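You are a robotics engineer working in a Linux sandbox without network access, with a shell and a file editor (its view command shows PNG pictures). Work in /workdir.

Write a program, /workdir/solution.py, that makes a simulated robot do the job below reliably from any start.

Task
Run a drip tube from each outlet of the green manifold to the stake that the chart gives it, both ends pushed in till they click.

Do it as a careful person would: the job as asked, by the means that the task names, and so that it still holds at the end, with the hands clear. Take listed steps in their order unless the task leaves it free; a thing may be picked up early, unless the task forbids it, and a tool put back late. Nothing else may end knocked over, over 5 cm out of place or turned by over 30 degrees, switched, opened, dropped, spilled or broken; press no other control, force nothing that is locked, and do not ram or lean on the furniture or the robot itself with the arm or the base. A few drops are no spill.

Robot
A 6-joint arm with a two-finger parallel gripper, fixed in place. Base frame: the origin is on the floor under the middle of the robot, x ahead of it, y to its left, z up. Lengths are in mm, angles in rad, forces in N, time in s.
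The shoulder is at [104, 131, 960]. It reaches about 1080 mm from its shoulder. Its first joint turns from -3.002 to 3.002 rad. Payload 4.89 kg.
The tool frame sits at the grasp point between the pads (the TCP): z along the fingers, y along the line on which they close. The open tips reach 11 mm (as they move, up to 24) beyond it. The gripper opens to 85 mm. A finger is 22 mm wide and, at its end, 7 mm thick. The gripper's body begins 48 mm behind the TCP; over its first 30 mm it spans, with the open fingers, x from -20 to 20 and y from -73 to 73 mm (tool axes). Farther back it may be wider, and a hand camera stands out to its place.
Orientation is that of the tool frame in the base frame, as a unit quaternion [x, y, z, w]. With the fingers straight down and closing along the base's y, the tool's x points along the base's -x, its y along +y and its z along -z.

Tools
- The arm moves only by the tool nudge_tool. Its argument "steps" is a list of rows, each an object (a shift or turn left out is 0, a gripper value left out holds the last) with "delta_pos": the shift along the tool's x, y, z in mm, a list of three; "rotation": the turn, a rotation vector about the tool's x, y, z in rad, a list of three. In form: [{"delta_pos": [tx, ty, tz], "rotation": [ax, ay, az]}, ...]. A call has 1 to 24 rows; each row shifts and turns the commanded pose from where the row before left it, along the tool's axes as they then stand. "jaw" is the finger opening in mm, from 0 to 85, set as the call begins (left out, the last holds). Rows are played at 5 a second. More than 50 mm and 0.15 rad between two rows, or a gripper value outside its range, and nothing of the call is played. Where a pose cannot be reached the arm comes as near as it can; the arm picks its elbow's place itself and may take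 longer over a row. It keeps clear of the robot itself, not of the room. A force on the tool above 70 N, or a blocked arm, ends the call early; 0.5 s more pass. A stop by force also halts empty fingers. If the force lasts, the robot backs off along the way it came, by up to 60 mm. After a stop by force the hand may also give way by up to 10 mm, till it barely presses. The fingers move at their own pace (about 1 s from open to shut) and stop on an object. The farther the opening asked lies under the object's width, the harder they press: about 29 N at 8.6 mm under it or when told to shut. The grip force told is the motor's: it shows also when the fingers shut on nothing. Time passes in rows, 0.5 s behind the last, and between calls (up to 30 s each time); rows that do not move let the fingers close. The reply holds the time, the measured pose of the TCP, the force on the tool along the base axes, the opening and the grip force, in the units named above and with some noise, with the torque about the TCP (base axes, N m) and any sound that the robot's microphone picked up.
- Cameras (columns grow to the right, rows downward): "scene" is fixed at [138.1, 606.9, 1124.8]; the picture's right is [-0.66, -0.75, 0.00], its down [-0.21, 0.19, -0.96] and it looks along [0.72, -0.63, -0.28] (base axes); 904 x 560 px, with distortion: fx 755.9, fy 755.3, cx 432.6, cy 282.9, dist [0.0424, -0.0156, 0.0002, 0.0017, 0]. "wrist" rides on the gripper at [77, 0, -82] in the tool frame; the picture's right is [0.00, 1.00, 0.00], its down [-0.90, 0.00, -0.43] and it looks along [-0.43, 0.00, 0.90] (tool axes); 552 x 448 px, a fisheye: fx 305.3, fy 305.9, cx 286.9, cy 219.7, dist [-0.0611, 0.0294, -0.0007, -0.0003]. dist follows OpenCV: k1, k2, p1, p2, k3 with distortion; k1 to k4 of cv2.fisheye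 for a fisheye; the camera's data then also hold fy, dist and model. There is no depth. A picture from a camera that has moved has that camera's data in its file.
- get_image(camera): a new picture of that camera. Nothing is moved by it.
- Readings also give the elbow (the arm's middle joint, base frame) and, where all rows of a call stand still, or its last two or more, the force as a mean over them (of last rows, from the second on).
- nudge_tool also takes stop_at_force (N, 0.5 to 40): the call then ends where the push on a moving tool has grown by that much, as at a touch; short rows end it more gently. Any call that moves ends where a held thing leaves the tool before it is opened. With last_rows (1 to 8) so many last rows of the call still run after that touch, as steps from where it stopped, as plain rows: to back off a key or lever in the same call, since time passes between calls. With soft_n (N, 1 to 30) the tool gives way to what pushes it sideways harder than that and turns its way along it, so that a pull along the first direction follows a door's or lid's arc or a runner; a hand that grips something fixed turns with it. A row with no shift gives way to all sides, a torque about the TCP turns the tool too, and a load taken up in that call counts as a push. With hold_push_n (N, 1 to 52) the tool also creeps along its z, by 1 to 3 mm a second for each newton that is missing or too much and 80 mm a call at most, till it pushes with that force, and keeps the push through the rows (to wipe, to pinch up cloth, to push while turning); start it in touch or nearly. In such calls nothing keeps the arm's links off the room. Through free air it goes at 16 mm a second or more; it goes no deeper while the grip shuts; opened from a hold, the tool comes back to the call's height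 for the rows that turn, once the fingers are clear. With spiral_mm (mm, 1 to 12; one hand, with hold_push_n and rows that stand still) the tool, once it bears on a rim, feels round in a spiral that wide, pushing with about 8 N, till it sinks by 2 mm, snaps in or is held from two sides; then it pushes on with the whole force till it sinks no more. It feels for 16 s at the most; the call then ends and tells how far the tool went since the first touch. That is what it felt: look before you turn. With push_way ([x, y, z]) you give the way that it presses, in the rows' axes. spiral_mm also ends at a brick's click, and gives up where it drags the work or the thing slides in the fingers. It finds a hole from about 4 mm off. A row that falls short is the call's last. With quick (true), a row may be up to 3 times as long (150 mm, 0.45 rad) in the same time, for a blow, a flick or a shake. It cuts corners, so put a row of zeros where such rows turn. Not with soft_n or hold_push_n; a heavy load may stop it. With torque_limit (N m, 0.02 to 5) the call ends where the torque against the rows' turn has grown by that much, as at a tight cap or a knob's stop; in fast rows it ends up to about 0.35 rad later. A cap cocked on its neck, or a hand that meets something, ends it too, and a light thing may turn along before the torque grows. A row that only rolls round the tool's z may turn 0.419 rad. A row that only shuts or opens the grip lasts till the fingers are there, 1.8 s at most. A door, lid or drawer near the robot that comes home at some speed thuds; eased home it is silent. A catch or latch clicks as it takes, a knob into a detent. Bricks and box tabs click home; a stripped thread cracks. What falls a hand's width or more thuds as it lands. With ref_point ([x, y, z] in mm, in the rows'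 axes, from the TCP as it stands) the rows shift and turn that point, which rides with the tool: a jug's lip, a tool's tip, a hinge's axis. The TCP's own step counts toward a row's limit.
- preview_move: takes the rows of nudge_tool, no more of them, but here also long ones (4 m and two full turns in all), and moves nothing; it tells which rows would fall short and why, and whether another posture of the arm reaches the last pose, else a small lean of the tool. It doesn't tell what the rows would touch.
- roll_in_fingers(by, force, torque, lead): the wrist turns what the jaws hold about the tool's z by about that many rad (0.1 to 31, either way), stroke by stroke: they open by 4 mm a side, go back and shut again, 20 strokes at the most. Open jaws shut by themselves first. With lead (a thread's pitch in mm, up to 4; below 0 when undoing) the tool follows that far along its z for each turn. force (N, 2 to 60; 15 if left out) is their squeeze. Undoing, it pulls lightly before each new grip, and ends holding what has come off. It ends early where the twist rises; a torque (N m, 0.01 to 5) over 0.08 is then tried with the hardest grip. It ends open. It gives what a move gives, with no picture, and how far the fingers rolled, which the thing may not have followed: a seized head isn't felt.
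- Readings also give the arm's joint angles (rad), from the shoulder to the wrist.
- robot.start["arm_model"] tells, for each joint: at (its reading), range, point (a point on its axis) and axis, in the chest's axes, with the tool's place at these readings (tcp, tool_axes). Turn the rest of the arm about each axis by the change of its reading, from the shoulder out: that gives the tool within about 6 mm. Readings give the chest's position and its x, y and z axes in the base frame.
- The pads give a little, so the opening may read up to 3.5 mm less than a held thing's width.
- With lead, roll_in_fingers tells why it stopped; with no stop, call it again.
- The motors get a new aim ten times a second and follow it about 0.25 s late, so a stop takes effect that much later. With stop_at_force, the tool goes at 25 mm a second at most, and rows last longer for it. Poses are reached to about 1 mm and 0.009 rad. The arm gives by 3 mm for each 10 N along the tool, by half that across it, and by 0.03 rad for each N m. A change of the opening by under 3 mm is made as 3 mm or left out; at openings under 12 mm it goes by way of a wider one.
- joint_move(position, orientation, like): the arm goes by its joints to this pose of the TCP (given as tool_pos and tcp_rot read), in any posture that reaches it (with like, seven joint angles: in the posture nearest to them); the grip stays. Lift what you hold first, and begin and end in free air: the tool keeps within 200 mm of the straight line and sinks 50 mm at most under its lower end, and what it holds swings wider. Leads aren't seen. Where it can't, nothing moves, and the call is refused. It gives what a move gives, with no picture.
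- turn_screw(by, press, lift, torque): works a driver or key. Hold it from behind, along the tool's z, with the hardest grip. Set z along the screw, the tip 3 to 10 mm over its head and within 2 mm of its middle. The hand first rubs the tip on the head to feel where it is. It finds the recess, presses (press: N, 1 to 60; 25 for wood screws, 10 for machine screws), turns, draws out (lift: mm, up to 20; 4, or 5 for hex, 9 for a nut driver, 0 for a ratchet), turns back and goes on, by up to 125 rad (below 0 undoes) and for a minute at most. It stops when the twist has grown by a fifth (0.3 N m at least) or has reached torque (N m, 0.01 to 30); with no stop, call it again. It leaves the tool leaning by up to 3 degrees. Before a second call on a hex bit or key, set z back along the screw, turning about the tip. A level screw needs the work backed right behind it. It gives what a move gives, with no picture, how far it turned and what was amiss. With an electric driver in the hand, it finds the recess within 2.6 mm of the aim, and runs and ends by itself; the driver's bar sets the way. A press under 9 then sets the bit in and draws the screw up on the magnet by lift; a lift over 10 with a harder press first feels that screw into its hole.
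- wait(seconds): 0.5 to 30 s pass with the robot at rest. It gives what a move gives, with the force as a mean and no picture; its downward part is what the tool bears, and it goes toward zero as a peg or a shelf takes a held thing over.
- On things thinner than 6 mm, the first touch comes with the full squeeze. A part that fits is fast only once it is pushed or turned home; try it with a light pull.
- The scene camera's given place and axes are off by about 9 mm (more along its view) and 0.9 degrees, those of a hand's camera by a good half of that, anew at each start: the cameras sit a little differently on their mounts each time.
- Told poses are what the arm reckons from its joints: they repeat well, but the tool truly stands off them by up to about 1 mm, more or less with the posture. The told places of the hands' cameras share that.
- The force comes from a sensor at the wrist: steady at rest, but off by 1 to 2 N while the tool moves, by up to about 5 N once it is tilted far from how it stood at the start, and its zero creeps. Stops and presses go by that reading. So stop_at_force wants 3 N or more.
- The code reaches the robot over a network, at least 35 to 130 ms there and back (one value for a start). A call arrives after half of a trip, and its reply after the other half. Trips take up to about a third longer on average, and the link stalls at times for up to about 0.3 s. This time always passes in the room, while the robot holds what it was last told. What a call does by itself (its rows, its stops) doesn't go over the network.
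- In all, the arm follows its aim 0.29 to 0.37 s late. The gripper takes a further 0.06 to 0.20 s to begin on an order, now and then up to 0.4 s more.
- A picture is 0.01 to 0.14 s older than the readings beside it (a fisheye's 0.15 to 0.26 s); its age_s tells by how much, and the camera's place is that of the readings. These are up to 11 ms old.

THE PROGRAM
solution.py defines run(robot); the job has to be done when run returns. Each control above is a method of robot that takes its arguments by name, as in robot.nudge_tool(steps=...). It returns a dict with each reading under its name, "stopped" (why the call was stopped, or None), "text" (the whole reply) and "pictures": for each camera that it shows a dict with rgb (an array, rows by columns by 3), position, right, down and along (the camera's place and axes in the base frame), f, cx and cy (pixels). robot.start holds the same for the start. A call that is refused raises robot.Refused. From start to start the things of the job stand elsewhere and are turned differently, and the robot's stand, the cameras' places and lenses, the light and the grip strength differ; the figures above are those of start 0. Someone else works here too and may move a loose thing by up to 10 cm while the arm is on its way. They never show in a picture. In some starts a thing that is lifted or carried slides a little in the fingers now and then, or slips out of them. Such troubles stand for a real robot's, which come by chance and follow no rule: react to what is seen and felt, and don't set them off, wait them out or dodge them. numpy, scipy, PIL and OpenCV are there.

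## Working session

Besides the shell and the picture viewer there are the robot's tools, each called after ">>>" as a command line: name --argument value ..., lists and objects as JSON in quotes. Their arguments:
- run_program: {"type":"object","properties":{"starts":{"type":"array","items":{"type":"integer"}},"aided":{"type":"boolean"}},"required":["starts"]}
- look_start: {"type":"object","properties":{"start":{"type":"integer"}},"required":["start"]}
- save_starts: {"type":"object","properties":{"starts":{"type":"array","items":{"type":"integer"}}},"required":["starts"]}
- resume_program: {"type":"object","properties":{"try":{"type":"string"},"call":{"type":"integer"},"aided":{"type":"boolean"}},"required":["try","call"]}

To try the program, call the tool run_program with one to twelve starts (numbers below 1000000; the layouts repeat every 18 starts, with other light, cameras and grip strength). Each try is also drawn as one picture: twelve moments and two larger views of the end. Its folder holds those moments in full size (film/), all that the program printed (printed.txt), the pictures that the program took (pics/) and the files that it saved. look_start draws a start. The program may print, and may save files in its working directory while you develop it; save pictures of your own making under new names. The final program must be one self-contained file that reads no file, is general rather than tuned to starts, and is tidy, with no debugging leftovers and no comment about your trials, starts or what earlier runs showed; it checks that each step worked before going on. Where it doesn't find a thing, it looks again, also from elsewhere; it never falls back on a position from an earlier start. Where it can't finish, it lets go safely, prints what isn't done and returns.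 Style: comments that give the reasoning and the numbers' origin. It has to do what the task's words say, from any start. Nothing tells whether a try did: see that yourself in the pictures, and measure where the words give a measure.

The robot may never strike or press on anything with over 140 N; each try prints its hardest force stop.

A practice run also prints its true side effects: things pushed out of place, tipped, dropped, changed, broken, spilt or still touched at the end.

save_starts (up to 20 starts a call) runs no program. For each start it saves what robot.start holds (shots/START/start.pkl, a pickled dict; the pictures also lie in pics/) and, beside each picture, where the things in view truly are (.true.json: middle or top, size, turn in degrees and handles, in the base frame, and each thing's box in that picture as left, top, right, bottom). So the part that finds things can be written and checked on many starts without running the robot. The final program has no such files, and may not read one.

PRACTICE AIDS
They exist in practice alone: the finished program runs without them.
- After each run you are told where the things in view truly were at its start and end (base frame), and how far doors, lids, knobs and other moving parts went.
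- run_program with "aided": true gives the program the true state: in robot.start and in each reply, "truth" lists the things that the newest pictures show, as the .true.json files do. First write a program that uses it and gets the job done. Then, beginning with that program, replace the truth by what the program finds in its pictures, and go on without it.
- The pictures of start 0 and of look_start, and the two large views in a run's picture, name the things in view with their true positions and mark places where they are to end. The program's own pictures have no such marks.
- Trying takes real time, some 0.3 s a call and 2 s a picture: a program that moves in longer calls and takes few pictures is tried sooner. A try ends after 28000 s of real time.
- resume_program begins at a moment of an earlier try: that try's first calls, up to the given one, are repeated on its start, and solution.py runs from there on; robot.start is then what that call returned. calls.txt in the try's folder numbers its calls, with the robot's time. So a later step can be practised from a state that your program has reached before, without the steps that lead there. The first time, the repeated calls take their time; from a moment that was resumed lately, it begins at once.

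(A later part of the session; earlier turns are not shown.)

```bash
cd /workdir/dev; cat src/70_job.py | head -420
```

```text
# ---------------------------------------------------------------------------- the job

def seat(tilt):
    """Where the middle of a held connector belongs, in the tool frame: the fingertips' rear
    corner 0.7 mm over the bench as it is picked up, their front corner 5 mm behind its face."""
    along, up = np.array([-np.cos(tilt), 0, np.sin(tilt)]), np.array([-np.sin(tilt), 0, -np.cos(tilt)])
    return (along * (along @ [-FINGER_HALF, 0, FINGER_END] + 5 - BODY_HALF)
            + up * (up @ [FINGER_HALF, 0, FINGER_END] + BODY_RADIUS - 0.7))


class Grasp:
    """A connector in the fingers: the hand's tilt against it, and its points in the tool frame."""

    def __init__(self, connector, pose, view):
        self.tilt = pose.tilt - connector.pitch
        self.axis = np.array([-np.cos(self.tilt), 0, np.sin(self.tilt)])
        self.middle = (connector.position - pose.position) @ pose.axes * [1, 0, 1]
        self.tip = self.middle + BARB_TIP * self.axis
        self.firm = self.tilt < 33 * DEG and norm(self.middle - seat(self.tilt)) < 3.5
        self.collar = self.find_collar(pose, view)

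    def find_collar(self, pose, view):
        """Where along the axis the black tube gives way to the grey collar, in the hand's picture."""
        along = COLLAR_END + np.arange(-10, 8, 0.25)
        strip = self.middle + grid(along, np.arange(-2.5, 3, 0.5)) @ [self.axis, [0, 1, 0]] - [0, 0, TUBE_RADIUS]
        darkest = view.sample(pose.point(strip)).max(2).min(1)
        return along[ndimage.gaussian_filter1d(darkest, 2, order=1).argmax()]

    def slid(self, pose, view):
        """How far the connector has slid back in the fingers since it was taken."""
        return self.collar - self.find_collar(pose, view)

    def at_port(self, port, *offset, roll=0.0):
        """The pose that holds the connector in line with a port, its tip at an offset from it."""
        return Pose(port.point(*offset), port.heading, self.tilt, roll).carrying(self.tip)


class Job:
    """Each round begins with a new look at the bench and plugs in one end. After a mishap
    the hand lays down what it holds, and the next round goes on from what it then sees."""

    def __init__(self, robot):
        self.arm = Arm(robot)
        self.eyes = Surveyor(robot, self.arm)
        self.bench = self.snapshot = None
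        self.lines = []
        self.grasp = None       # what the hand holds,
        self.spot = None        # and where it lays that down if it has to
        self.bystanders = []    # the other tubes' connectors, when the current tube was taken
        self.failures = []      # places where a connector could not be taken

    def unfinished(self):
        """The lines still to do. Those that lack only a squeeze come last, since a planter that
        the fingers have shifted slides more easily than before."""
        return sorted((line for line in self.lines if not all(port.clicked for port in line)),
                      key=lambda line: all(port.plugged for port in line))

    def work(self):
        lines = self.eyes.survey()
        bench = self.bench = self.eyes.bench
        # One side first, so that the other side's connectors stay uncovered, and the inner
        # stakes first, so that each further tube's free end lands outside the finished ones.
        self.lines = sorted(lines, key=lambda line: (-bench.side(line[1]), abs(bench.local(line[1].position)[1])))
        self.do_rounds()

    def do_rounds(self):
        setbacks = 0
        for _ in range(8 * LINES):
            self.take_stock()
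            if not self.unfinished() or setbacks == 7:
                break
            outlet, stake = self.unfinished()[0]
            try:
                if outlet.plugged and stake.plugged:
                    self.squeeze(stake)
                elif outlet.plugged or stake.plugged:
                    self.finish_line(outlet, stake)
                else:
                    self.begin_line(outlet, stake)
                setbacks = 0
            except Trouble as trouble:
                print(f"Setback on the line from {outlet.name}: {trouble}.")
                setbacks += 1
            self.let_go()

    def take_stock(self):
        """Look over the bench, and check that the planters and the plugged ends are in place."""
        bench = self.bench
        self.snapshot = Snapshot(bench, self.eyes.sweep(-150))
        print("map", self.arm.heard, [(*bench.local(c.position).round().astype(int), round(wrap(c.heading - bench.heading) / DEG), round(c.match, 2)) for c in self.snapshot.loose])  # DEV
        for side in (1, -1):
            planter = bench.planter(side)
            if not all(stake.plugged for stake in planter) and not self.snapshot.shows(planter):
                print("PLANTER MOVED")  # DEV
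                self.eyes.find_planter_again(side)
        for port in bench.outlets + bench.stakes:
            if port.plugged and not self.snapshot.has_tube(Connector.seated(port)) and self.eyes.is_open(port):
                print(f"The tube has come out of {port.name}.")
                port.plugged = port.clicked = False

    def begin_line(self, outlet, stake):
        connector, far_end = self.choose_tube()
        self.bystanders = [c for c in self.snapshot.loose if c not in (connector, far_end)]
        side = self.bench.side(stake)
        landing = self.landing_spot(outlet, side)
        self.spot = self.open_spot(connector)
        self.take(connector, outlet, side)
        self.spot = connector
        self.lift_clear(far_end.position if far_end else connector.point(-TUBE_LENGTH))
        self.lay(outlet, landing)
        self.spot = self.lying(-100, self.bench.local(outlet.position)[1] - side * 40, -side * 45 * DEG)
        self.plug(outlet)

    def finish_line(self, outlet, stake):
        plugged, free = (outlet, stake) if outlet.plugged else (stake, outlet)
        side = np.sign((free.position - plugged.position) @ left(self.bench.heading))
        connector = self.far_end(plugged)
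        self.spot = self.landing_spot(plugged, side)
        self.take(connector, free, side)
        if free is stake:
            self.sight_socket(stake, side)
        else:
            self.carry(self.grasp.at_port(outlet, -40, 0, 45), 20, 60)
        self.plug(free)

    # ---- choosing

    def choose_tube(self):
        """A connector and its tube's far end. Tubes at the back go first, before finished lines
        cover them, above all those that lie too close to something for an upright hand."""
        loose = self.snapshot.loose
        if not loose:
            self.look_over_edge()
            loose = self.snapshot.loose
        if not loose:
            raise Trouble("no loose tube is in sight")
        partners = self.snapshot.pair(loose)
        poses = {c: self.grasp_pose(c, 0) for c in loose}
        hemmed = {c: poses[c] is None or poses[c].roll != 0 for c in loose}

        def cost(c):
            # In the unit of crowding, mm2: one tube across the fingers' way makes about 120.
            ends = [c, partners[c] or c]
            return (self.snapshot.crowding(c) + 2000 * (poses[c] is None) + 150 * hemmed[c] + 100 * (partners[c] is None)
                    + 4 * abs(c.position[2] - self.bench.top - BODY_RADIUS) + 500 * max(0, 0.88 - c.match)
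                    + 250 * sum(norm(c.position - place) < 15 for place in self.failures)
                    - 0.5 * min(self.bench.local(end.position)[0] for end in ends) - 300 * all(hemmed[end] for end in ends))

        best = min(loose, key=cost)
        print("A", self.bench.local(best.position).round(), partners[best] and self.bench.local(partners[best].position).round(), round(cost(best)), self.snapshot.crowding(best), hemmed[best], "unpaired", sum(p is None for p in partners.values()))  # DEV
        return best, partners[best]

    def far_end(self, port):
        """The loose end of the tube in a port. Connectors that lay still while it was laid are unlikely."""
        for look_again in (False, True):
            if look_again:
                self.look_over_edge()
            seated, loose = Connector.seated(port), self.snapshot.loose
            doubts = [12 * any(norm(c.position - other.position) < 8 for other in self.bystanders) for c in loose]
            end = self.snapshot.pair([seated] + loose, [0] + doubts)[seated]
            print("B", end and (self.bench.local(end.position).round(), round(wrap(end.heading - self.bench.heading) / DEG), self.snapshot.crowding(end)), np.sort(self.snapshot.trace(seated, loose) + doubts)[:3])  # DEV
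            if end:
                return end
        raise Trouble("the tube's loose end is not in sight")

    def look_over_edge(self):
        self.snapshot = Snapshot(self.bench, self.snapshot.views + self.eyes.sweep(self.bench.edge - 50))

    def lying(self, depth, aside, turn):
        return Connector(self.bench.place([depth, aside, BODY_RADIUS]), self.bench.heading + turn)

    def clearest(self, spots, spread):
        """The spot with the least clutter within `spread`; of equals, the first."""
        area = grid(range(-30 - spread, 20 + spread, 3), range(-22 - spread // 2, 23 + spread // 2, 3), range(-4, 50, 4))
        return min(spots, key=lambda spot: self.snapshot.taken(spot.position + area @ frame(spot.heading)).any(-1).sum() // 8
                   + max(0, 85 + spread - self.bench.room(spot.position)))

    def landing_spot(self, port, side):
        """Where the far end of a tube in a port lies at ease, well inside the bench's edge."""
        aside = self.bench.local(port.position)[1] + side * 330
        return self.clearest([self.lying(self.bench.edge + margin, aside, side * 90 * DEG)
                              for margin in (120, 135, 105, 150, 90, 75)], 30)

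    def open_spot(self, connector):
        """A place near a connector where an upright hand can take it."""
        depth, aside, _ = self.bench.local(connector.position)
        way = np.sign(connector.axis @ left(self.bench.heading))
        depth = np.clip(depth, self.bench.edge + 100, -120)
        return self.clearest([self.lying(depth + a, np.clip(aside + way * b, -450, 450), way * 90 * DEG)
                              for b in (0, 40, 80, 120) for a in (0, 20, -20, -40)], 0)

    def tilt_for(self, position, heading, rolls=(0,)):
        """The least tilt that brings a connector in the fingers to a place."""
        for tilt in np.arange(4, 30) * DEG:
            if all(self.arm.spare_reach(Pose(position, heading, tilt, r).carrying(seat(tilt))) > 12 for r in rolls):
                break
        return tilt

    def grasp_pose(self, connector, tilt):
        """The most upright pose, from this tilt on, that takes a connector and touches nothing else."""
        pitch = connector.pitch
        for roll, more in sorted(itertools.product(range(-20, 21, 5), range(0, 31, 10)), key=lambda a: 3 * abs(a[0]) + a[1]):
            lean = np.clip(max(tilt, 4 * DEG) + pitch, -50 * DEG, 40 * DEG) + more * DEG
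            pose = Pose(connector.position, connector.heading, lean, roll * DEG).carrying(seat(lean - pitch))
            if self.arm.spare_reach(pose) > 8 and self.bench.hand_room(pose) > (1.5 if roll else 3):
                return pose
        return None

    # ---- handling

    def take(self, connector, port, side):
        """Pick a connector up by its body, the hand tilted enough to reach the port with it."""
        arm, top = self.arm, self.bench.top
        self.failures.append(connector.position)
        connector = self.eyes.inspect(connector)
        tilt = self.tilt_for(port.point(-5), port.heading, (-12 * DEG, 12 * DEG))
        pose = self.grasp_pose(connector, tilt)
        if pose is None or pose.roll:
            pose = self.grasp_pose(connector, 0)
        if pose is None:
            raise Trouble("there is no room for the hand at the connector")
        middle = (connector.position - pose.position) @ pose.axes
        pose = Pose(connector.position, arm.heading_toward(pose, side), pose.tilt, pose.roll).carrying(middle)
        # A leaning hand gets deeper the less it is open; a hanging connector may sway.
        jaw = 18 if pose.roll else 32 if connector.position[2] < top else JAW_OPEN
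        back = -pose.axes[:, 2]
        arm.move(pose.shifted(60 * back).at_height(top + TRAVEL_HEIGHT), jaw=jaw)
        arm.move(pose.shifted(60 * back), step=20)
        if not arm.move(pose.shifted((9 + 12 * abs(pose.roll)) * back), step=5, stop_at_force=6):
            raise Trouble("the hand met something on its way down")
        # The bench's height is felt: the fingertips touch it and come up again by 1 mm.
        touched = not arm.move(pose.shifted(-3 * back), step=1, stop_at_force=4)
        arm.move(arm.aim.shifted(back) if touched else pose)
        arm.grip(0)
        grasp = Grasp(connector, arm.pose, self.eyes.look())
        print("take", touched, arm.opening, grasp.middle - seat(grasp.tilt), "tilt", round(grasp.tilt / DEG), "roll", round(pose.roll / DEG), "collar", grasp.collar)  # DEV
        if not -3 < arm.opening - 2 * BODY_RADIUS < 1.2:
            raise Trouble("the fingers did not close on the connector alone")
        self.grasp = grasp
        lifted = arm.aim.shifted(30 * back)
        if not arm.move(lifted, lifted.at_height(max(lifted.position[2], top + 55)), stop_at_force=6):
            self.spot = connector
            raise Trouble("the connector is caught")
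        self.failures.pop()
        if not grasp.firm or arm.spare_reach(grasp.at_port(port, BARB + 5)) < 5:
            raise Trouble("the connector sits badly in the fingers")

    def check_hold(self):
        if self.arm.opening < 2 * BODY_RADIUS - 3:
            raise Trouble("the connector slipped out of the fingers")

    def carry(self, goal, rows, arch=0.0):
        arrived = self.arm.glide(goal, rows, arch)
        self.check_hold()
        if not arrived:
            raise Trouble("the hand was stopped on its way")

    def lift_clear(self, far_end):
        """Peel the tube out of the heap until it hangs over its far end. The barb points steeply
        up, as the tube is stiff. A planter slides from 14 N on, so the pull ends well before."""
        depth, aside, _ = self.bench.local(far_end)
        place = [np.clip(depth, self.bench.edge + 140, -130), np.clip(aside, -250, 250), TUBE_LENGTH + 72]
        free = self.arm.move(Pose(self.bench.place(place), self.bench.heading, 60 * DEG), step=10, stop_at_force=6)
        print("lift", free, self.arm.opening, self.arm.force, self.arm.reading["stopped"])  # DEV
        self.eyes.robot.get_image(camera="scene")  # DEV
        self.check_hold()
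        if not free:
            raise Trouble("the tube is caught")

    def lay(self, outlet, landing):
        """Set the far end down at the landing spot and lay the tube from there to the outlet.
        That end hangs 35 mm behind the hand, and is dragged inward by 50 mm on the way."""
        outward = ahead(landing.heading)
        over = landing.position + 35 * ahead(self.bench.heading) + 50 * outward
        print("landing", self.bench.local(landing.position))  # DEV
        self.carry(self.arm.aim.at(over).at_height(self.bench.top + TUBE_LENGTH + 62), 24)
        self.carry(self.grasp.at_port(outlet, -40, 0, 45).shifted(-45 * outward), 24, 20)

    def sight_socket(self, stake, side):
        """Measure a planter anew, as every push shifts it. The camera looks under the raised fingers."""
        planter = self.bench.planter(self.bench.side(stake))
        self.carry(Pose(stake.point(-25, -side * 35, 75), stake.heading, 33 * DEG).carrying(self.grasp.tip), 20, 30)
        view = self.eyes.look(self.arm.aim)
        pixels = {s: find_hole(view, s.position, s.heading, 18) for s in planter if not s.plugged}
        if pixels[stake] is None:
            self.let_go()
            self.eyes.find_planter_again(self.bench.side(stake))
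            raise Trouble("the planter has moved")
        move_planter(planter, {s: view.on_plane(pixel, s.position) for s, pixel in pixels.items() if pixel is not None})
        stake.position = view.on_plane(pixels[stake], stake.position)

    def plug(self, port):
        """Push the held connector in until it clicks; into a stake, at least until it holds."""
        arm, grasp = self.arm, self.grasp
        view = self.eyes.look(grasp.at_port(port, -17, 0, 30), grasp.at_port(port, -15), step=15)
        self.check_hold()
        pixel = find_hole(view, port.position, port.heading, 4)  # DEV
        print("before", port.name, grasp.slid(arm.pose, view), None if pixel is None else frame(port.heading) @ (view.on_plane(pixel, port.position) - port.position))  # DEV
        if abs(grasp.slid(arm.pose, view)) > 2:
            raise Trouble("the connector has slid in the fingers")
        idle, aim = arm.force, np.zeros(3)
        arm.heard = ""
        arm.move(grasp.at_port(port, -3), step=4)
        for _ in range(3):
            depth = self.push(port, aim, idle)
            view = self.eyes.look(grasp.at_port(port, *aim))
            slid = grasp.slid(arm.pose, view)
            print("pushed", port.name, arm.heard, round(depth, 1), "slid", slid, aim, frame(port.heading) @ (idle - arm.force))  # DEV
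            clicked, holds = "snap" in arm.heard, depth - max(0, slid - 1) > FIRST_RIDGE
            if clicked or (holds and port in self.bench.stakes):
                port.plugged, port.clicked, self.grasp = True, clicked, None
                return
            if not holds:
                break
            # The fingers creep forward on the connector until they meet the port's face.
            if slid > 1.5:
                aim[0] -= slid
                arm.grip(JAW_OPEN - 3)
                arm.move(grasp.at_port(port, *aim))
                arm.grip(0)
        arm.move(*(grasp.at_port(port, depth, *aim[1:], roll=roll * DEG) for depth, roll in ((6, 10), (2, -10), (-2, 0), (-30, 0))))
        raise Trouble("the connector did not go in")

    def push(self, port, aim, idle):
        """Advance `aim`, the tip's offset from the port, until the barb clicks or sticks, and then
        take the push off. Returns the last depth at which the port pushed back.

        The barb's first ridge takes up to 16 N and its second up to 35 N, of which slow twisting
        saves more than half. The manifold is screwed down, but a planter slides from 14 N on."""
        arm, grasp, axes = self.arm, self.grasp, frame(port.heading)
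        loose = port in self.bench.stakes
        easy, most, twist, deepest = (7, 10.5, 20, BARB + 1) if loose else (22, 36, 12, BARB + 8)
        rolls = [roll for roll in np.arange(-twist, twist + 1, 2) * DEG
                 if roll == 0 or (arm.spare_reach(grasp.at_port(port, 20, roll=roll)) > 3
                                  and self.bench.hand_room(grasp.at_port(port, 8, roll=roll)) > 3)]
        twists, force, tip, firm = 0, 0.0, 0.0, 0.0
        log = []  # DEV
        while "snap" not in arm.heard and twists < (24 if tip > 2 else 3) and tip < deepest:
            twisting = force > easy
            aim[0] += np.clip(GIVE * (most - force), -0.5, 0.7 if twisting else 1.0 if force > easy - 4 else 2.0)
            way = (rolls[0], 0, rolls[-1], 0) if twisting else (0,)
            arm.move(*(grasp.at_port(port, *aim, roll=roll) for roll in way), turn_step=0.06, rest=3)
            self.check_hold()
            tip = (arm.pose.point(grasp.tip) - port.position) @ axes[0]
            force, *across = axes @ (idle - arm.force)
            log.append((round(aim[0], 1), int(twisting), *(axes @ (arm.pose.point(grasp.tip) - port.position)).round(1), *(axes @ (idle - arm.force)).round(1)))  # DEV
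            # The hand yields to the hole, which lines the barb up.
            aim[1:] -= np.clip(0.15 * np.array(across), -0.5, 0.5) * (force > 2)
            firm = tip if force > 7 else firm
            # Twisting makes a planter creep, so it is cut short once the barb holds.
            twists += twisting * (3 if loose and tip > FIRST_RIDGE + 1 else 1)
        print("  log", log, "#", round(rolls[0] / DEG), round(rolls[-1] / DEG))  # DEV
        if "snap" in arm.heard:
            # The click comes up to a millimetre before the shoulder meets the face.
            aim[0] = max(aim[0], tip + 2.5)
            arm.move(grasp.at_port(port, *aim), rest=3)
        aim[0] -= GIVE * (idle - arm.force) @ axes[0]
        return firm

    def astride(self, rear, heading):
        """The pose with one finger at a half-seated connector's rear face, 3 mm beside its collar,
        and the other behind the stake's head. The hand leans as little as its reach allows.
        Leaning lifts the far finger, so the hand goes deeper, to keep 6 mm of that pad on the head."""
        for lean, side in itertools.product(np.arange(8, 27) * DEG, (1, -1)):
            deeper = max(4, 6 + SPAN * np.sin(lean) - STAKE_HALF * np.cos(lean))
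            corner = [FINGER_HALF + COLLAR_RADIUS + 3, side * SPAN / 2, SPAN_FINGER_END - deeper]
            pose = Pose(rear, heading + side * np.pi / 2, 0, -side * lean).carrying(corner)
            if min(self.arm.spare_reach(pose.carrying([0, 0, back])) for back in (0, 60)) > 8:
                break
        return pose

    def squeeze(self, stake):
        """Press a stiff connector home between the fingers, so that the planter bears no push."""
        arm, heading = self.arm, stake.heading
        connector = Connector(stake.point(FIRST_RIDGE + 2 - BARB_TIP), heading)
        view = self.eyes.look_at_bench(self.astride(connector.point(-BODY_HALF), heading).carrying([0, 0, 60]), SPAN + 7)
        for _ in range(2):
            connector = fit_connector([view], connector, True, 3)
        rear = connector.point(-BODY_HALF)
        print("squeeze", stake.name, frame(heading) @ (rear - stake.position), round((connector.heading - heading) / DEG, 1), round(connector.match, 2), "lean", round(arm.aim.roll / DEG))  # DEV
        if connector.match < 0.6 or norm(rear - stake.point(-2 * BODY_HALF)) > 20:
            raise Trouble("the connector was not found in its stake")
        beside = self.astride(rear, heading)
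        if not arm.move(beside.carrying([0, 0, 25]), beside, step=4, rest=3, stop_at_force=4):
            raise Trouble("the hand met something on its way down")
        # The rear face stands out by only 2 mm, so the finger feels its way up to the collar.
        idle, across = arm.force, beside.axes[:, 0]
        for shift in np.arange(2.5, 7, 0.7):
            pose = beside.shifted(shift * across)
            arm.move(pose, rest=3)
            if (idle - arm.force) @ across > 2:
                break
        print("  felt", shift, frame(heading) @ (idle - arm.force))  # DEV
        self.eyes.look()  # DEV
        # Any grip is at its hardest 16 mm under the width. A weak one needs twisting as well,
        # about the line from the rear face to where the far pad bears on the head.
        arm.heard = ""
        arm.grip(SPAN - 4)
        arm.move(rest=8, jaw=SPAN - 16)
        line = SPAN * ahead(heading) + STAKE_HALF * (UP - across / 2)
        for _ in range(8):
            print("  squeezed", arm.opening, arm.reading["grip_force"], arm.heard, frame(heading) @ (idle - arm.force))  # DEV
            self.eyes.look()  # DEV
            if "snap" in arm.heard or arm.opening < SPAN - 10:
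                break
            way = [pose.turned(rear, angle * DEG * line / norm(line)) for angle in (9, 18, 9, 0, -9, -18, -9, 0)]
            arm.move(*(twisted for twisted in way if arm.spare_reach(twisted) > 3), turn_step=0.06, rest=3)
        arm.move(beside, step=1, rest=2, jaw=SPAN + 3)
        stake.clicked = "snap" in arm.heard
        if not stake.clicked:
            raise Trouble("the connector did not click")

    def let_go(self):
        """Lay down whatever is held, open the fingers and take the hand up."""
        arm, grasp, spot = self.arm, self.grasp, self.spot
        if grasp and arm.opening > 2:
            tilt = np.clip(grasp.tilt, self.tilt_for(spot.position, spot.heading), 30 * DEG)
            pose = Pose(spot.position, spot.heading, tilt).carrying(grasp.middle)
            print("put down", self.bench.local(spot.position))  # DEV
```

```bash
cd /workdir/dev; sed -n 420,445p src/70_job.py; cat src/50_bench.py src/60_eyes.py
```

```text
            print("put down", self.bench.local(spot.position))  # DEV
            arm.glide(pose.shifted(35 * UP), 16, 10)
            arm.move(pose.shifted(2 * UP), step=3, stop_at_force=5)
        self.grasp = None
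        if arm.opening < JAW_OPEN - 2:
            arm.grip(JAW_OPEN)
        if self.bench and arm.aim.position[2] < self.bench.top + TRAVEL_HEIGHT - 20:
            arm.move(arm.aim.shifted(-30 * arm.aim.axes[:, 2]), step=12)
        self.eyes.rise()


def run(robot):
    job = Job(robot)
    robot_job.append(job)  # DEV
    try:
        job.work()
    except (Trouble, robot.Refused) as trouble:
        print(f"Stopped: {trouble}.")
        job.let_go()
    missing = [port.name for line in job.lines for port in line if not port.clicked]
    if missing or not job.lines:
        print("Not done: no tube has clicked into " + (", ".join(missing) or "any port") + ".")
    else:
        print("All lines are run, and every end has clicked.")

# ---------------------------------------------------------------------------- the bench

class Bench:
    """The bench and what stands on it. Its own coordinates run toward the manifold, to the
    left and up, from the point under the middle of the outlets."""

    def __init__(self, outlets):
        self.outlets, self.stakes = outlets, []
        self.middle = np.mean([outlet.position for outlet in outlets], 0)
        self.heading = outlets[0].heading
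        self.top = self.middle[2] - OUTLET_HEIGHT
        self.edge = None

    def place(self, local):
        return [*self.middle[:2], self.top] + np.asarray(local, float) @ frame(self.heading)

    def local(self, points):
        return (points - self.place([0, 0, 0])) @ frame(self.heading).T

    def side(self, port):
        return 1 if self.local(port.position)[1] > 0 else -1

    def planter(self, side):
        return [stake for stake in self.stakes if self.side(stake) == side]

    def find_edge(self, views):
        """The front edge: the line along the manifold across which the colour changes throughout."""
        depths = np.arange(-450, -180)
        changes = 0
        for view in views:
            points = self.place(grid(depths, self.local(view.position)[1] + np.arange(-150, 150, 5), 0))
            colours, seen = view.sample(points), view.sees(points)
            changes += np.percentile(norm(colours[4:] - colours[:-4]) * seen[4:] * seen[:-4], 30, axis=1)
        self.edge = depths[2 + changes.argmax()]

    def room(self, points):
        """Distance of points from the manifold, planters, stakes, plants and seated connectors.
        Each is a box, given from a port as (inward, left, up) and measured in pictures."""
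        manifold = Port(self.middle, self.heading)
        boxes = [(manifold, (0, -115, -60), (60, 115, 14)), (manifold, (9, -115, -60), (200, 115, 47))]
        for stake in self.stakes:
            boxes += [(stake, (-1, -43, -120), (90, 43, -21)), (stake, (0, -14, -30), (26, 14, 14)),
                      (stake, (20, -36, -30), (80, 36, 14))]
        boxes += [(port, (-32, -7, -7), (0, 7, 7)) for port in self.outlets + self.stakes if port.plugged]
        distances = []
        for port, low, high in boxes:
            local = (points - port.position) @ frame(port.heading).T
            distances.append(np.maximum(low - local, local - high).max(-1))
        return np.min(distances, 0)

    def hand_room(self, pose):
        """The hand's least distance from those things. Only its fingertips may touch the bench."""
        heights = np.arange(0, HAND[-1, 0], 5)
        front, rear, span = (np.interp(heights, HAND[:, 0], column) for column in HAND.T[1:])
        across, along = grid(np.linspace(0, 1, 7), np.linspace(-1, 1, 11)).reshape(-1, 2).T[..., None]
        hand = np.stack(np.broadcast_arrays(front + across * (rear - front), along * span, FINGER_END - heights), -1)
        upper = self.local(pose.point(hand[:, heights > 30]))
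        return min(self.room(pose.point(hand)).min(), np.maximum(self.edge - upper[..., 0], upper[..., 2]).min())


class Snapshot:
    """The loose connectors and the tubes, as some views of the bench show them."""

    def __init__(self, bench, views):
        self.bench, self.views = bench, views
        found = []
        for view in views:
            middle = int(bench.local(view.position)[1])
            points = bench.place(grid(range(-520, 70), range(middle - 280, middle + 280), BODY_RADIUS))
            found += spot_connectors([view] + [other for other in views if other is not view], points, self.possible)
        self.loose = []
        for connector in sorted(found, key=lambda c: -c.match):
            # Markings and the floor match up to 0.72, but not at the height of the bench, where
            # connectors that touch each other match as badly.
            height, room = connector.position[2] - bench.top, bench.room(connector.position)
            if (connector.match > (0.55 if 2 < height < 20 and room > 5 else 0.75) and height < 130 and room > -3
                    and self.has_tube(connector) and all(norm(connector.position - c.position) > 9 for c in self.loose)):
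                self.loose.append(connector.laid_on(bench.top) if 2 < height < 10.5 else connector)

    def possible(self, points):
        """Whether a connector can be there: on the bench, propped up, or hanging over the edge."""
        depth, _, height = self.bench.local(points).T
        return ((height > BODY_RADIUS - 1) | (depth < self.bench.edge)) & (height < 130) & (self.bench.room(points) > 2)

    def darkness(self, points):
        """The views' dark layers at an array of points, masked where a view doesn't see them."""
        return np.ma.masked_array([view.sample(points, view.dark) for view in self.views],
                                  [~view.sees(points) for view in self.views])

    def has_tube(self, connector):
        """Whether something dark lies across the line behind the collar; unseen counts as dark."""
        behind = connector.point(COLLAR_END - np.arange(4, 12))[:, None] + np.outer(range(-3, 4), left(connector.heading))
        return self.darkness(behind).mean(0).filled(1).max(1).mean() > 0.4

    def shows(self, stakes):
        """Whether the stakes' tops show their colours where they should be."""
        tops = np.array([stake.point(STAKE_HALF, 0, STAKE_HALF) for stake in stakes])
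        gaps = [norm(tint(colour) - stake.tint) for view in self.views
                for stake, colour, seen in zip(stakes, view.sample(tops), view.sees(tops)) if seen]
        print("shows", np.round(gaps, 2)) if np.mean(np.less(gaps, 0.35)) < 0.9 else 0  # DEV
        return sum(gap < 0.35 for gap in gaps) >= 0.6 * len(gaps)

    def taken(self, points, besides=None):
        """Whether a tube (dark in every view) or a connector is at each point."""
        taken = self.darkness(points).min(0).filled(0) > 0.5
        for other in self.loose:
            if besides is None or norm(other.position - besides.position) > 6:
                taken |= other.distance(points) < 0
        return taken

    def crowding(self, connector):
        """The area, in mm2, of other things where the fingers come down beside a connector, or
        over it: a tube that passes there would be caught between the fingers."""
        local = grid(np.arange(-17, 10, 2), np.arange(-21, 22, 2), np.arange(-4, 80, 3))
        own = (np.abs(local[..., 1]) < 8) & (local[..., 2] < 12)
        return 4 * (self.taken(connector.position + local @ frame(connector.heading), connector) & ~own).any(-1).sum()

    def trace(self, connector, candidates):
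        """How badly each candidate fits as the far end of a connector's tube.

        A beam of paths grows from the collar, paying for each step off the dark and for each
        bend. Where tubes run side by side it splits, and the tube's length decides."""
        stride = 8.0
        bends = grid((-40, -22, -10, 0, 10, 22, 40), (-11, 0, 11)).reshape(-1, 2) * DEG
        points, costs = connector.point(COLLAR_END)[None], np.zeros(1)
        angles = np.array([[connector.heading + np.pi, -connector.pitch]])
        misfits = np.full(len(candidates), np.inf)
        for length in np.arange(stride, 1.1 * TUBE_LENGTH, stride):
            angles = angles[:, None] + bends
            heading, pitch = np.moveaxis(angles, -1, 0)
            ways = np.stack([np.cos(pitch) * np.cos(heading), np.cos(pitch) * np.sin(heading), np.sin(pitch)], -1)
            points = points[:, None] + stride * ways
            local = self.bench.local(points)
            landed = (local[..., 2] < TUBE_RADIUS) & (local[..., 0] > self.bench.edge)
            points[landed, 2], angles[landed, 1] = self.bench.top + TUBE_RADIUS, 0
            costs = costs[:, None] + 1 - self.darkness(points).mean(0).filled(0.6) + 1.2 * norm(bends) ** 2
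            order = np.argsort(costs, None)[:6000]
            points, angles, ways, costs = (a.reshape(-1, *a.shape[2:])[order] for a in (points, angles, ways, costs))
            cells = np.round(np.c_[points, angles] / [3, 3, 5, 0.25, 0.3]) @ 1000.0 ** np.arange(5)
            kept = np.sort(np.unique(cells, return_index=True)[1])[:700]
            points, angles, ways, costs = points[kept], angles[kept], ways[kept], costs[kept]
            if length > 0.88 * TUBE_LENGTH:
                arrivals = [np.min(costs + (norm(points - c.point(COLLAR_END)) / 7) ** 2 + 2 * norm(ways - c.axis) ** 2)
                            for c in candidates]
                misfits = np.minimum(misfits, np.add(arrivals, ((length - TUBE_LENGTH) / 18) ** 2))
        return misfits

    def pair(self, connectors, doubts=0):
        """Each connector's far end, or None. True pairs have misfits under 5. `doubts` are
        added to those of the first connector."""
        misfits = np.array([self.trace(connector, connectors) for connector in connectors])
        misfits = np.minimum(misfits, misfits.T)
        misfits[0] += doubts
        misfits[:, 0] += doubts
        np.fill_diagonal(misfits, 20)
        return {connectors[i]: connectors[j] if i != j else None for i, j in zip(*linear_sum_assignment(misfits))}


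# ---------------------------------------------------------------------------- looking round

class Surveyor:
    """Takes the hand camera to where it can measure things, and keeps `bench` up to date."""

    def __init__(self, robot, arm):
        self.robot, self.arm = robot, arm
        self.mount = np.zeros(6)
        self.bench = self.clear = None

    def look(self, *way, **options):
        """Go along the way, let the arm settle (pictures are up to 0.26 s old) and take a picture."""
        if way:
            self.arm.move(*way, rest=6, **options)
        reply = self.robot.get_image(camera="wrist")
        self.arm.heard += reply.get("heard", "")
        return View(reply["pictures"]["wrist"], self.mount)

    def viewpoint(self, target, distance, heading, tilt, roll=0.0, below=0.0):
        """The pose from which the hand camera has the target `below` rad under its axis, where
        the fingers don't hide it; drawn back toward the shoulder if it is out of reach."""
        angle = CAMERA_LEAN - below
        pose = Pose(target, heading, tilt, roll).carrying(CAMERA + distance * np.array([-np.sin(angle), 0, np.cos(angle)]))
        while self.arm.spare_reach(pose) < 15:
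            pose = pose.shifted(-5 * ahead(heading_of(pose.position - self.arm.shoulder)))
        return pose

    def rise(self):
        if self.bench and self.arm.aim.position[2] < self.bench.top + TRAVEL_HEIGHT - 5:
            self.arm.move(self.arm.aim.at_height(self.bench.top + TRAVEL_HEIGHT), step=30)

    def survey(self):
        """Measure all ports. Returns the lines as (outlet, stake) pairs."""
        pictures = self.measure_outlets(self.find_manifold())
        bench = self.bench
        for side, attempt in zip((1, -1, -1, 1, 1, -1), (0, 0, 1, 1, 2, 2)):
            if len(bench.stakes) < LINES:
                found, views = self.scan_planter(side, attempt)
                bench.stakes += [new for new in found if all(norm(new.position - s.position) > 20 for s in bench.stakes)]
                pictures += [view.picture for view in views]
        if len(bench.stakes) < LINES:
            raise Trouble("not all stakes were found")
        bench.stakes = self.stakes_by_chart()
        self.mount = adjust(pictures, bench.outlets + bench.stakes, self.mount)
        for number, (outlet, stake) in enumerate(zip(bench.outlets, bench.stakes), 1):
            outlet.name, stake.name = f"outlet {number}", f"the stake of line {number}"
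            row = sorted((s.position for s in bench.planter(bench.side(stake))), key=lambda p: bench.local(p)[1])
            stake.heading = heading_of(row[-1] - row[0]) - np.pi / 2
        return list(zip(bench.outlets, bench.stakes))

    def find_manifold(self):
        """The outlets, to a cm or two. The hand pans at its starting height until it sees them."""
        height, shoulder = self.arm.aim.position[2], self.arm.shoulder
        # The scene camera is aimed at the work from about a metre, so the pan begins there.
        scene = self.robot.start["pictures"]["scene"]
        likely = scene["position"] + 1000 * np.array(scene["along"]) - shoulder
        for radius, pan in itertools.product((520, 620, 420), (0, 15, -15, 35, -35, 60, -60)):
            heading = heading_of(likely) + pan * DEG
            view = self.look(Pose(shoulder + radius * ahead(heading), heading, 22 * DEG).at_height(height))
            row = find_outlet_row(view)
            if row is not None:
                return row
        raise Trouble("the manifold was not found")

    def measure_outlets(self, row):
        """Measure the outlets and, by turning the hand about all axes, the camera's mount."""
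        pictures, sightings = [], []
        for distance, turn, tilt, roll in ((300, 0, 25, 0), (240, 40, 15, 0), (230, 0, 20, -25), (210, 0, 38, 0),
                                           (230, 0, 20, 25), (240, -40, 15, 0), (200, 0, 12, 0)):
            heading = heading_of(row[0] - row[-1]) - np.pi / 2
            view = self.look(self.viewpoint(row.mean(0), distance, heading + turn * DEG, tilt * DEG, roll * DEG))
            pictures.append(view.picture)
            seen = find_outlet_row(view)
            if seen is not None:
                sightings.append([(view, pixel) for pixel in view.project(seen)])
                row = np.array([triangulate(s) for s in zip(*sightings)]) if len(sightings) > 1 else seen
        if len(sightings) < 2:
            raise Trouble("the outlets could not be measured")
        outlets = [Port(place, heading) for place in row]
        for _ in range(2):
            self.mount = adjust(pictures, outlets, self.mount)
        heading = heading_of(outlets[0].position - outlets[-1].position) - np.pi / 2
        self.bench = Bench([Port(outlet.position, heading) for outlet in outlets])
        return pictures

    def scan_planter(self, side, attempt):
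        """The free sockets on one side, and the views. Further attempts look from elsewhere."""
        bench = self.bench
        target = bench.place([(0, side * 265, 100), (-50, side * 330, 130), (20, side * 190, 140)][attempt])
        self.rise()
        views = [self.look(self.viewpoint(target, distance, bench.heading + turn * DEG, tilt * DEG), jaw=85)
                 for distance, turn, tilt in ((250, 0, 30), (200, 25, 25), (200, -25, 25), (210, 0, 10))]
        return [stake for stake in find_stakes(views, bench.middle, bench.heading) if bench.side(stake) == side], views

    def stakes_by_chart(self):
        """The stakes in the order of the chart's swatches. Neighbouring paints' tints are 0.35 apart."""
        bench = self.bench
        for aside, distance in itertools.product((30, 110, -60), (380, 430)):
            target = bench.place([130, aside, 130])
            view = self.look(self.viewpoint(target, distance, bench.heading, 42 * DEG, below=6 * DEG))
            swatches = read_chart(view, bench.middle, bench.heading)
            if swatches is not None:
                gaps = norm(swatches[:, None] - [stake.tint for stake in bench.stakes])
                rows, chosen = linear_sum_assignment(gaps ** 2)
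                print("chart", gaps[rows, chosen], [round(bench.local(bench.stakes[k].position)[1]) for k in chosen])  # DEV
                if gaps[rows, chosen].max() < 0.35:
                    return [bench.stakes[k] for k in chosen]
        raise Trouble("the chart could not be read")

    def find_planter_again(self, side):
        """Follow a planter that is no longer where it was, by the colours of its free stakes."""
        planter = self.bench.planter(side)
        for attempt in range(3):
            places = {}
            for found in self.scan_planter(side, attempt)[0]:
                stake = min(planter, key=lambda s: norm(s.tint - found.tint))
                if norm(stake.tint - found.tint) < 0.25 and abs(stake.position[2] - found.position[2]) < 4:
                    places[stake] = found.position
            if places:
                return move_planter(planter, places)
        raise Trouble("a planter was not found again")

    def is_open(self, port):
        """Whether a port's hole shows."""
        view = self.look(self.viewpoint(port.position, 250, port.heading, 25 * DEG, below=10 * DEG), jaw=85)
        print("is_open?", port.name)  # DEV
        return find_hole(view, port.position, port.heading, 15) is not None

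    def look_down(self, target, distance, heading, tilt):
        return self.look_at_bench(self.viewpoint(target, distance, heading, tilt, below=15 * DEG), JAW_OPEN)

    def look_at_bench(self, pose, jaw):
        view = self.look(pose, jaw=jaw)
        if self.clear is None:
            self.clear = beside_hand(view, self.arm.pose)
        wood = self.bench.place(grid(range(-290, -40, 10), range(-550, 550, 10), 0))
        return BenchView(view.picture, self.mount, wood, self.clear)

    def sweep(self, depth):
        """Five views along the bench, from three slants by turns so that every tube shows parallax."""
        bench = self.bench
        stations = [(340, 6), (170, -10), (0, 18), (-170, -10), (-340, 6)]
        if bench.local(self.arm.aim.position)[1] < 0:
            stations.reverse()
        self.rise()
        views = [self.look_down(bench.place([depth, aside, 0]), 350, bench.heading, tilt * DEG) for aside, tilt in stations]
        if bench.edge is None:
            bench.find_edge(views)
        return views

    def inspect(self, connector):
        """Measure a connector from close by, in two views from either side of it."""
        top = self.bench.top
        distance = 255 + max(0, top - connector.position[2])
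        views = [self.look_down(connector.position + side * left(connector.heading), distance, connector.heading, 0)
                 for side in (60, -60)]
        fit = fit_connector(views, connector, False)
        print("inspect", self.bench.local(fit.position), round(fit.pitch / DEG, 1), round(fit.match, 2), fit.position - connector.position)  # DEV
        if fit.match < 0.5 or norm(fit.position - connector.position) > 20:
            raise Trouble("the connector is no longer where it was seen")
        if fit.position[2] < top + BODY_RADIUS + 2.2 and abs(fit.pitch) < 5 * DEG:
            fit = fit_connector(views, fit.laid_on(top), True)
        return fit


def move_planter(planter, places):
    """Shift a planter's stakes so that some come to their new places; with two, turn it as well."""
    old, new = (np.array(points)[:, :2] @ [1, 1j] for points in ([s.position for s in places], list(places.values())))
    turn = np.angle(np.vdot(old - old.mean(), new - new.mean())) if len(places) > 1 else 0.0
    print("planter", np.round(new - old, 1), round(turn / DEG, 1))  # DEV
    for stake in planter:
        moved = new.mean() + (stake.position[:2] @ [1, 1j] - old.mean()) * np.exp(1j * turn)
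        stake.position = np.array([moved.real, moved.imag, stake.position[2]])
        stake.heading += turn
```

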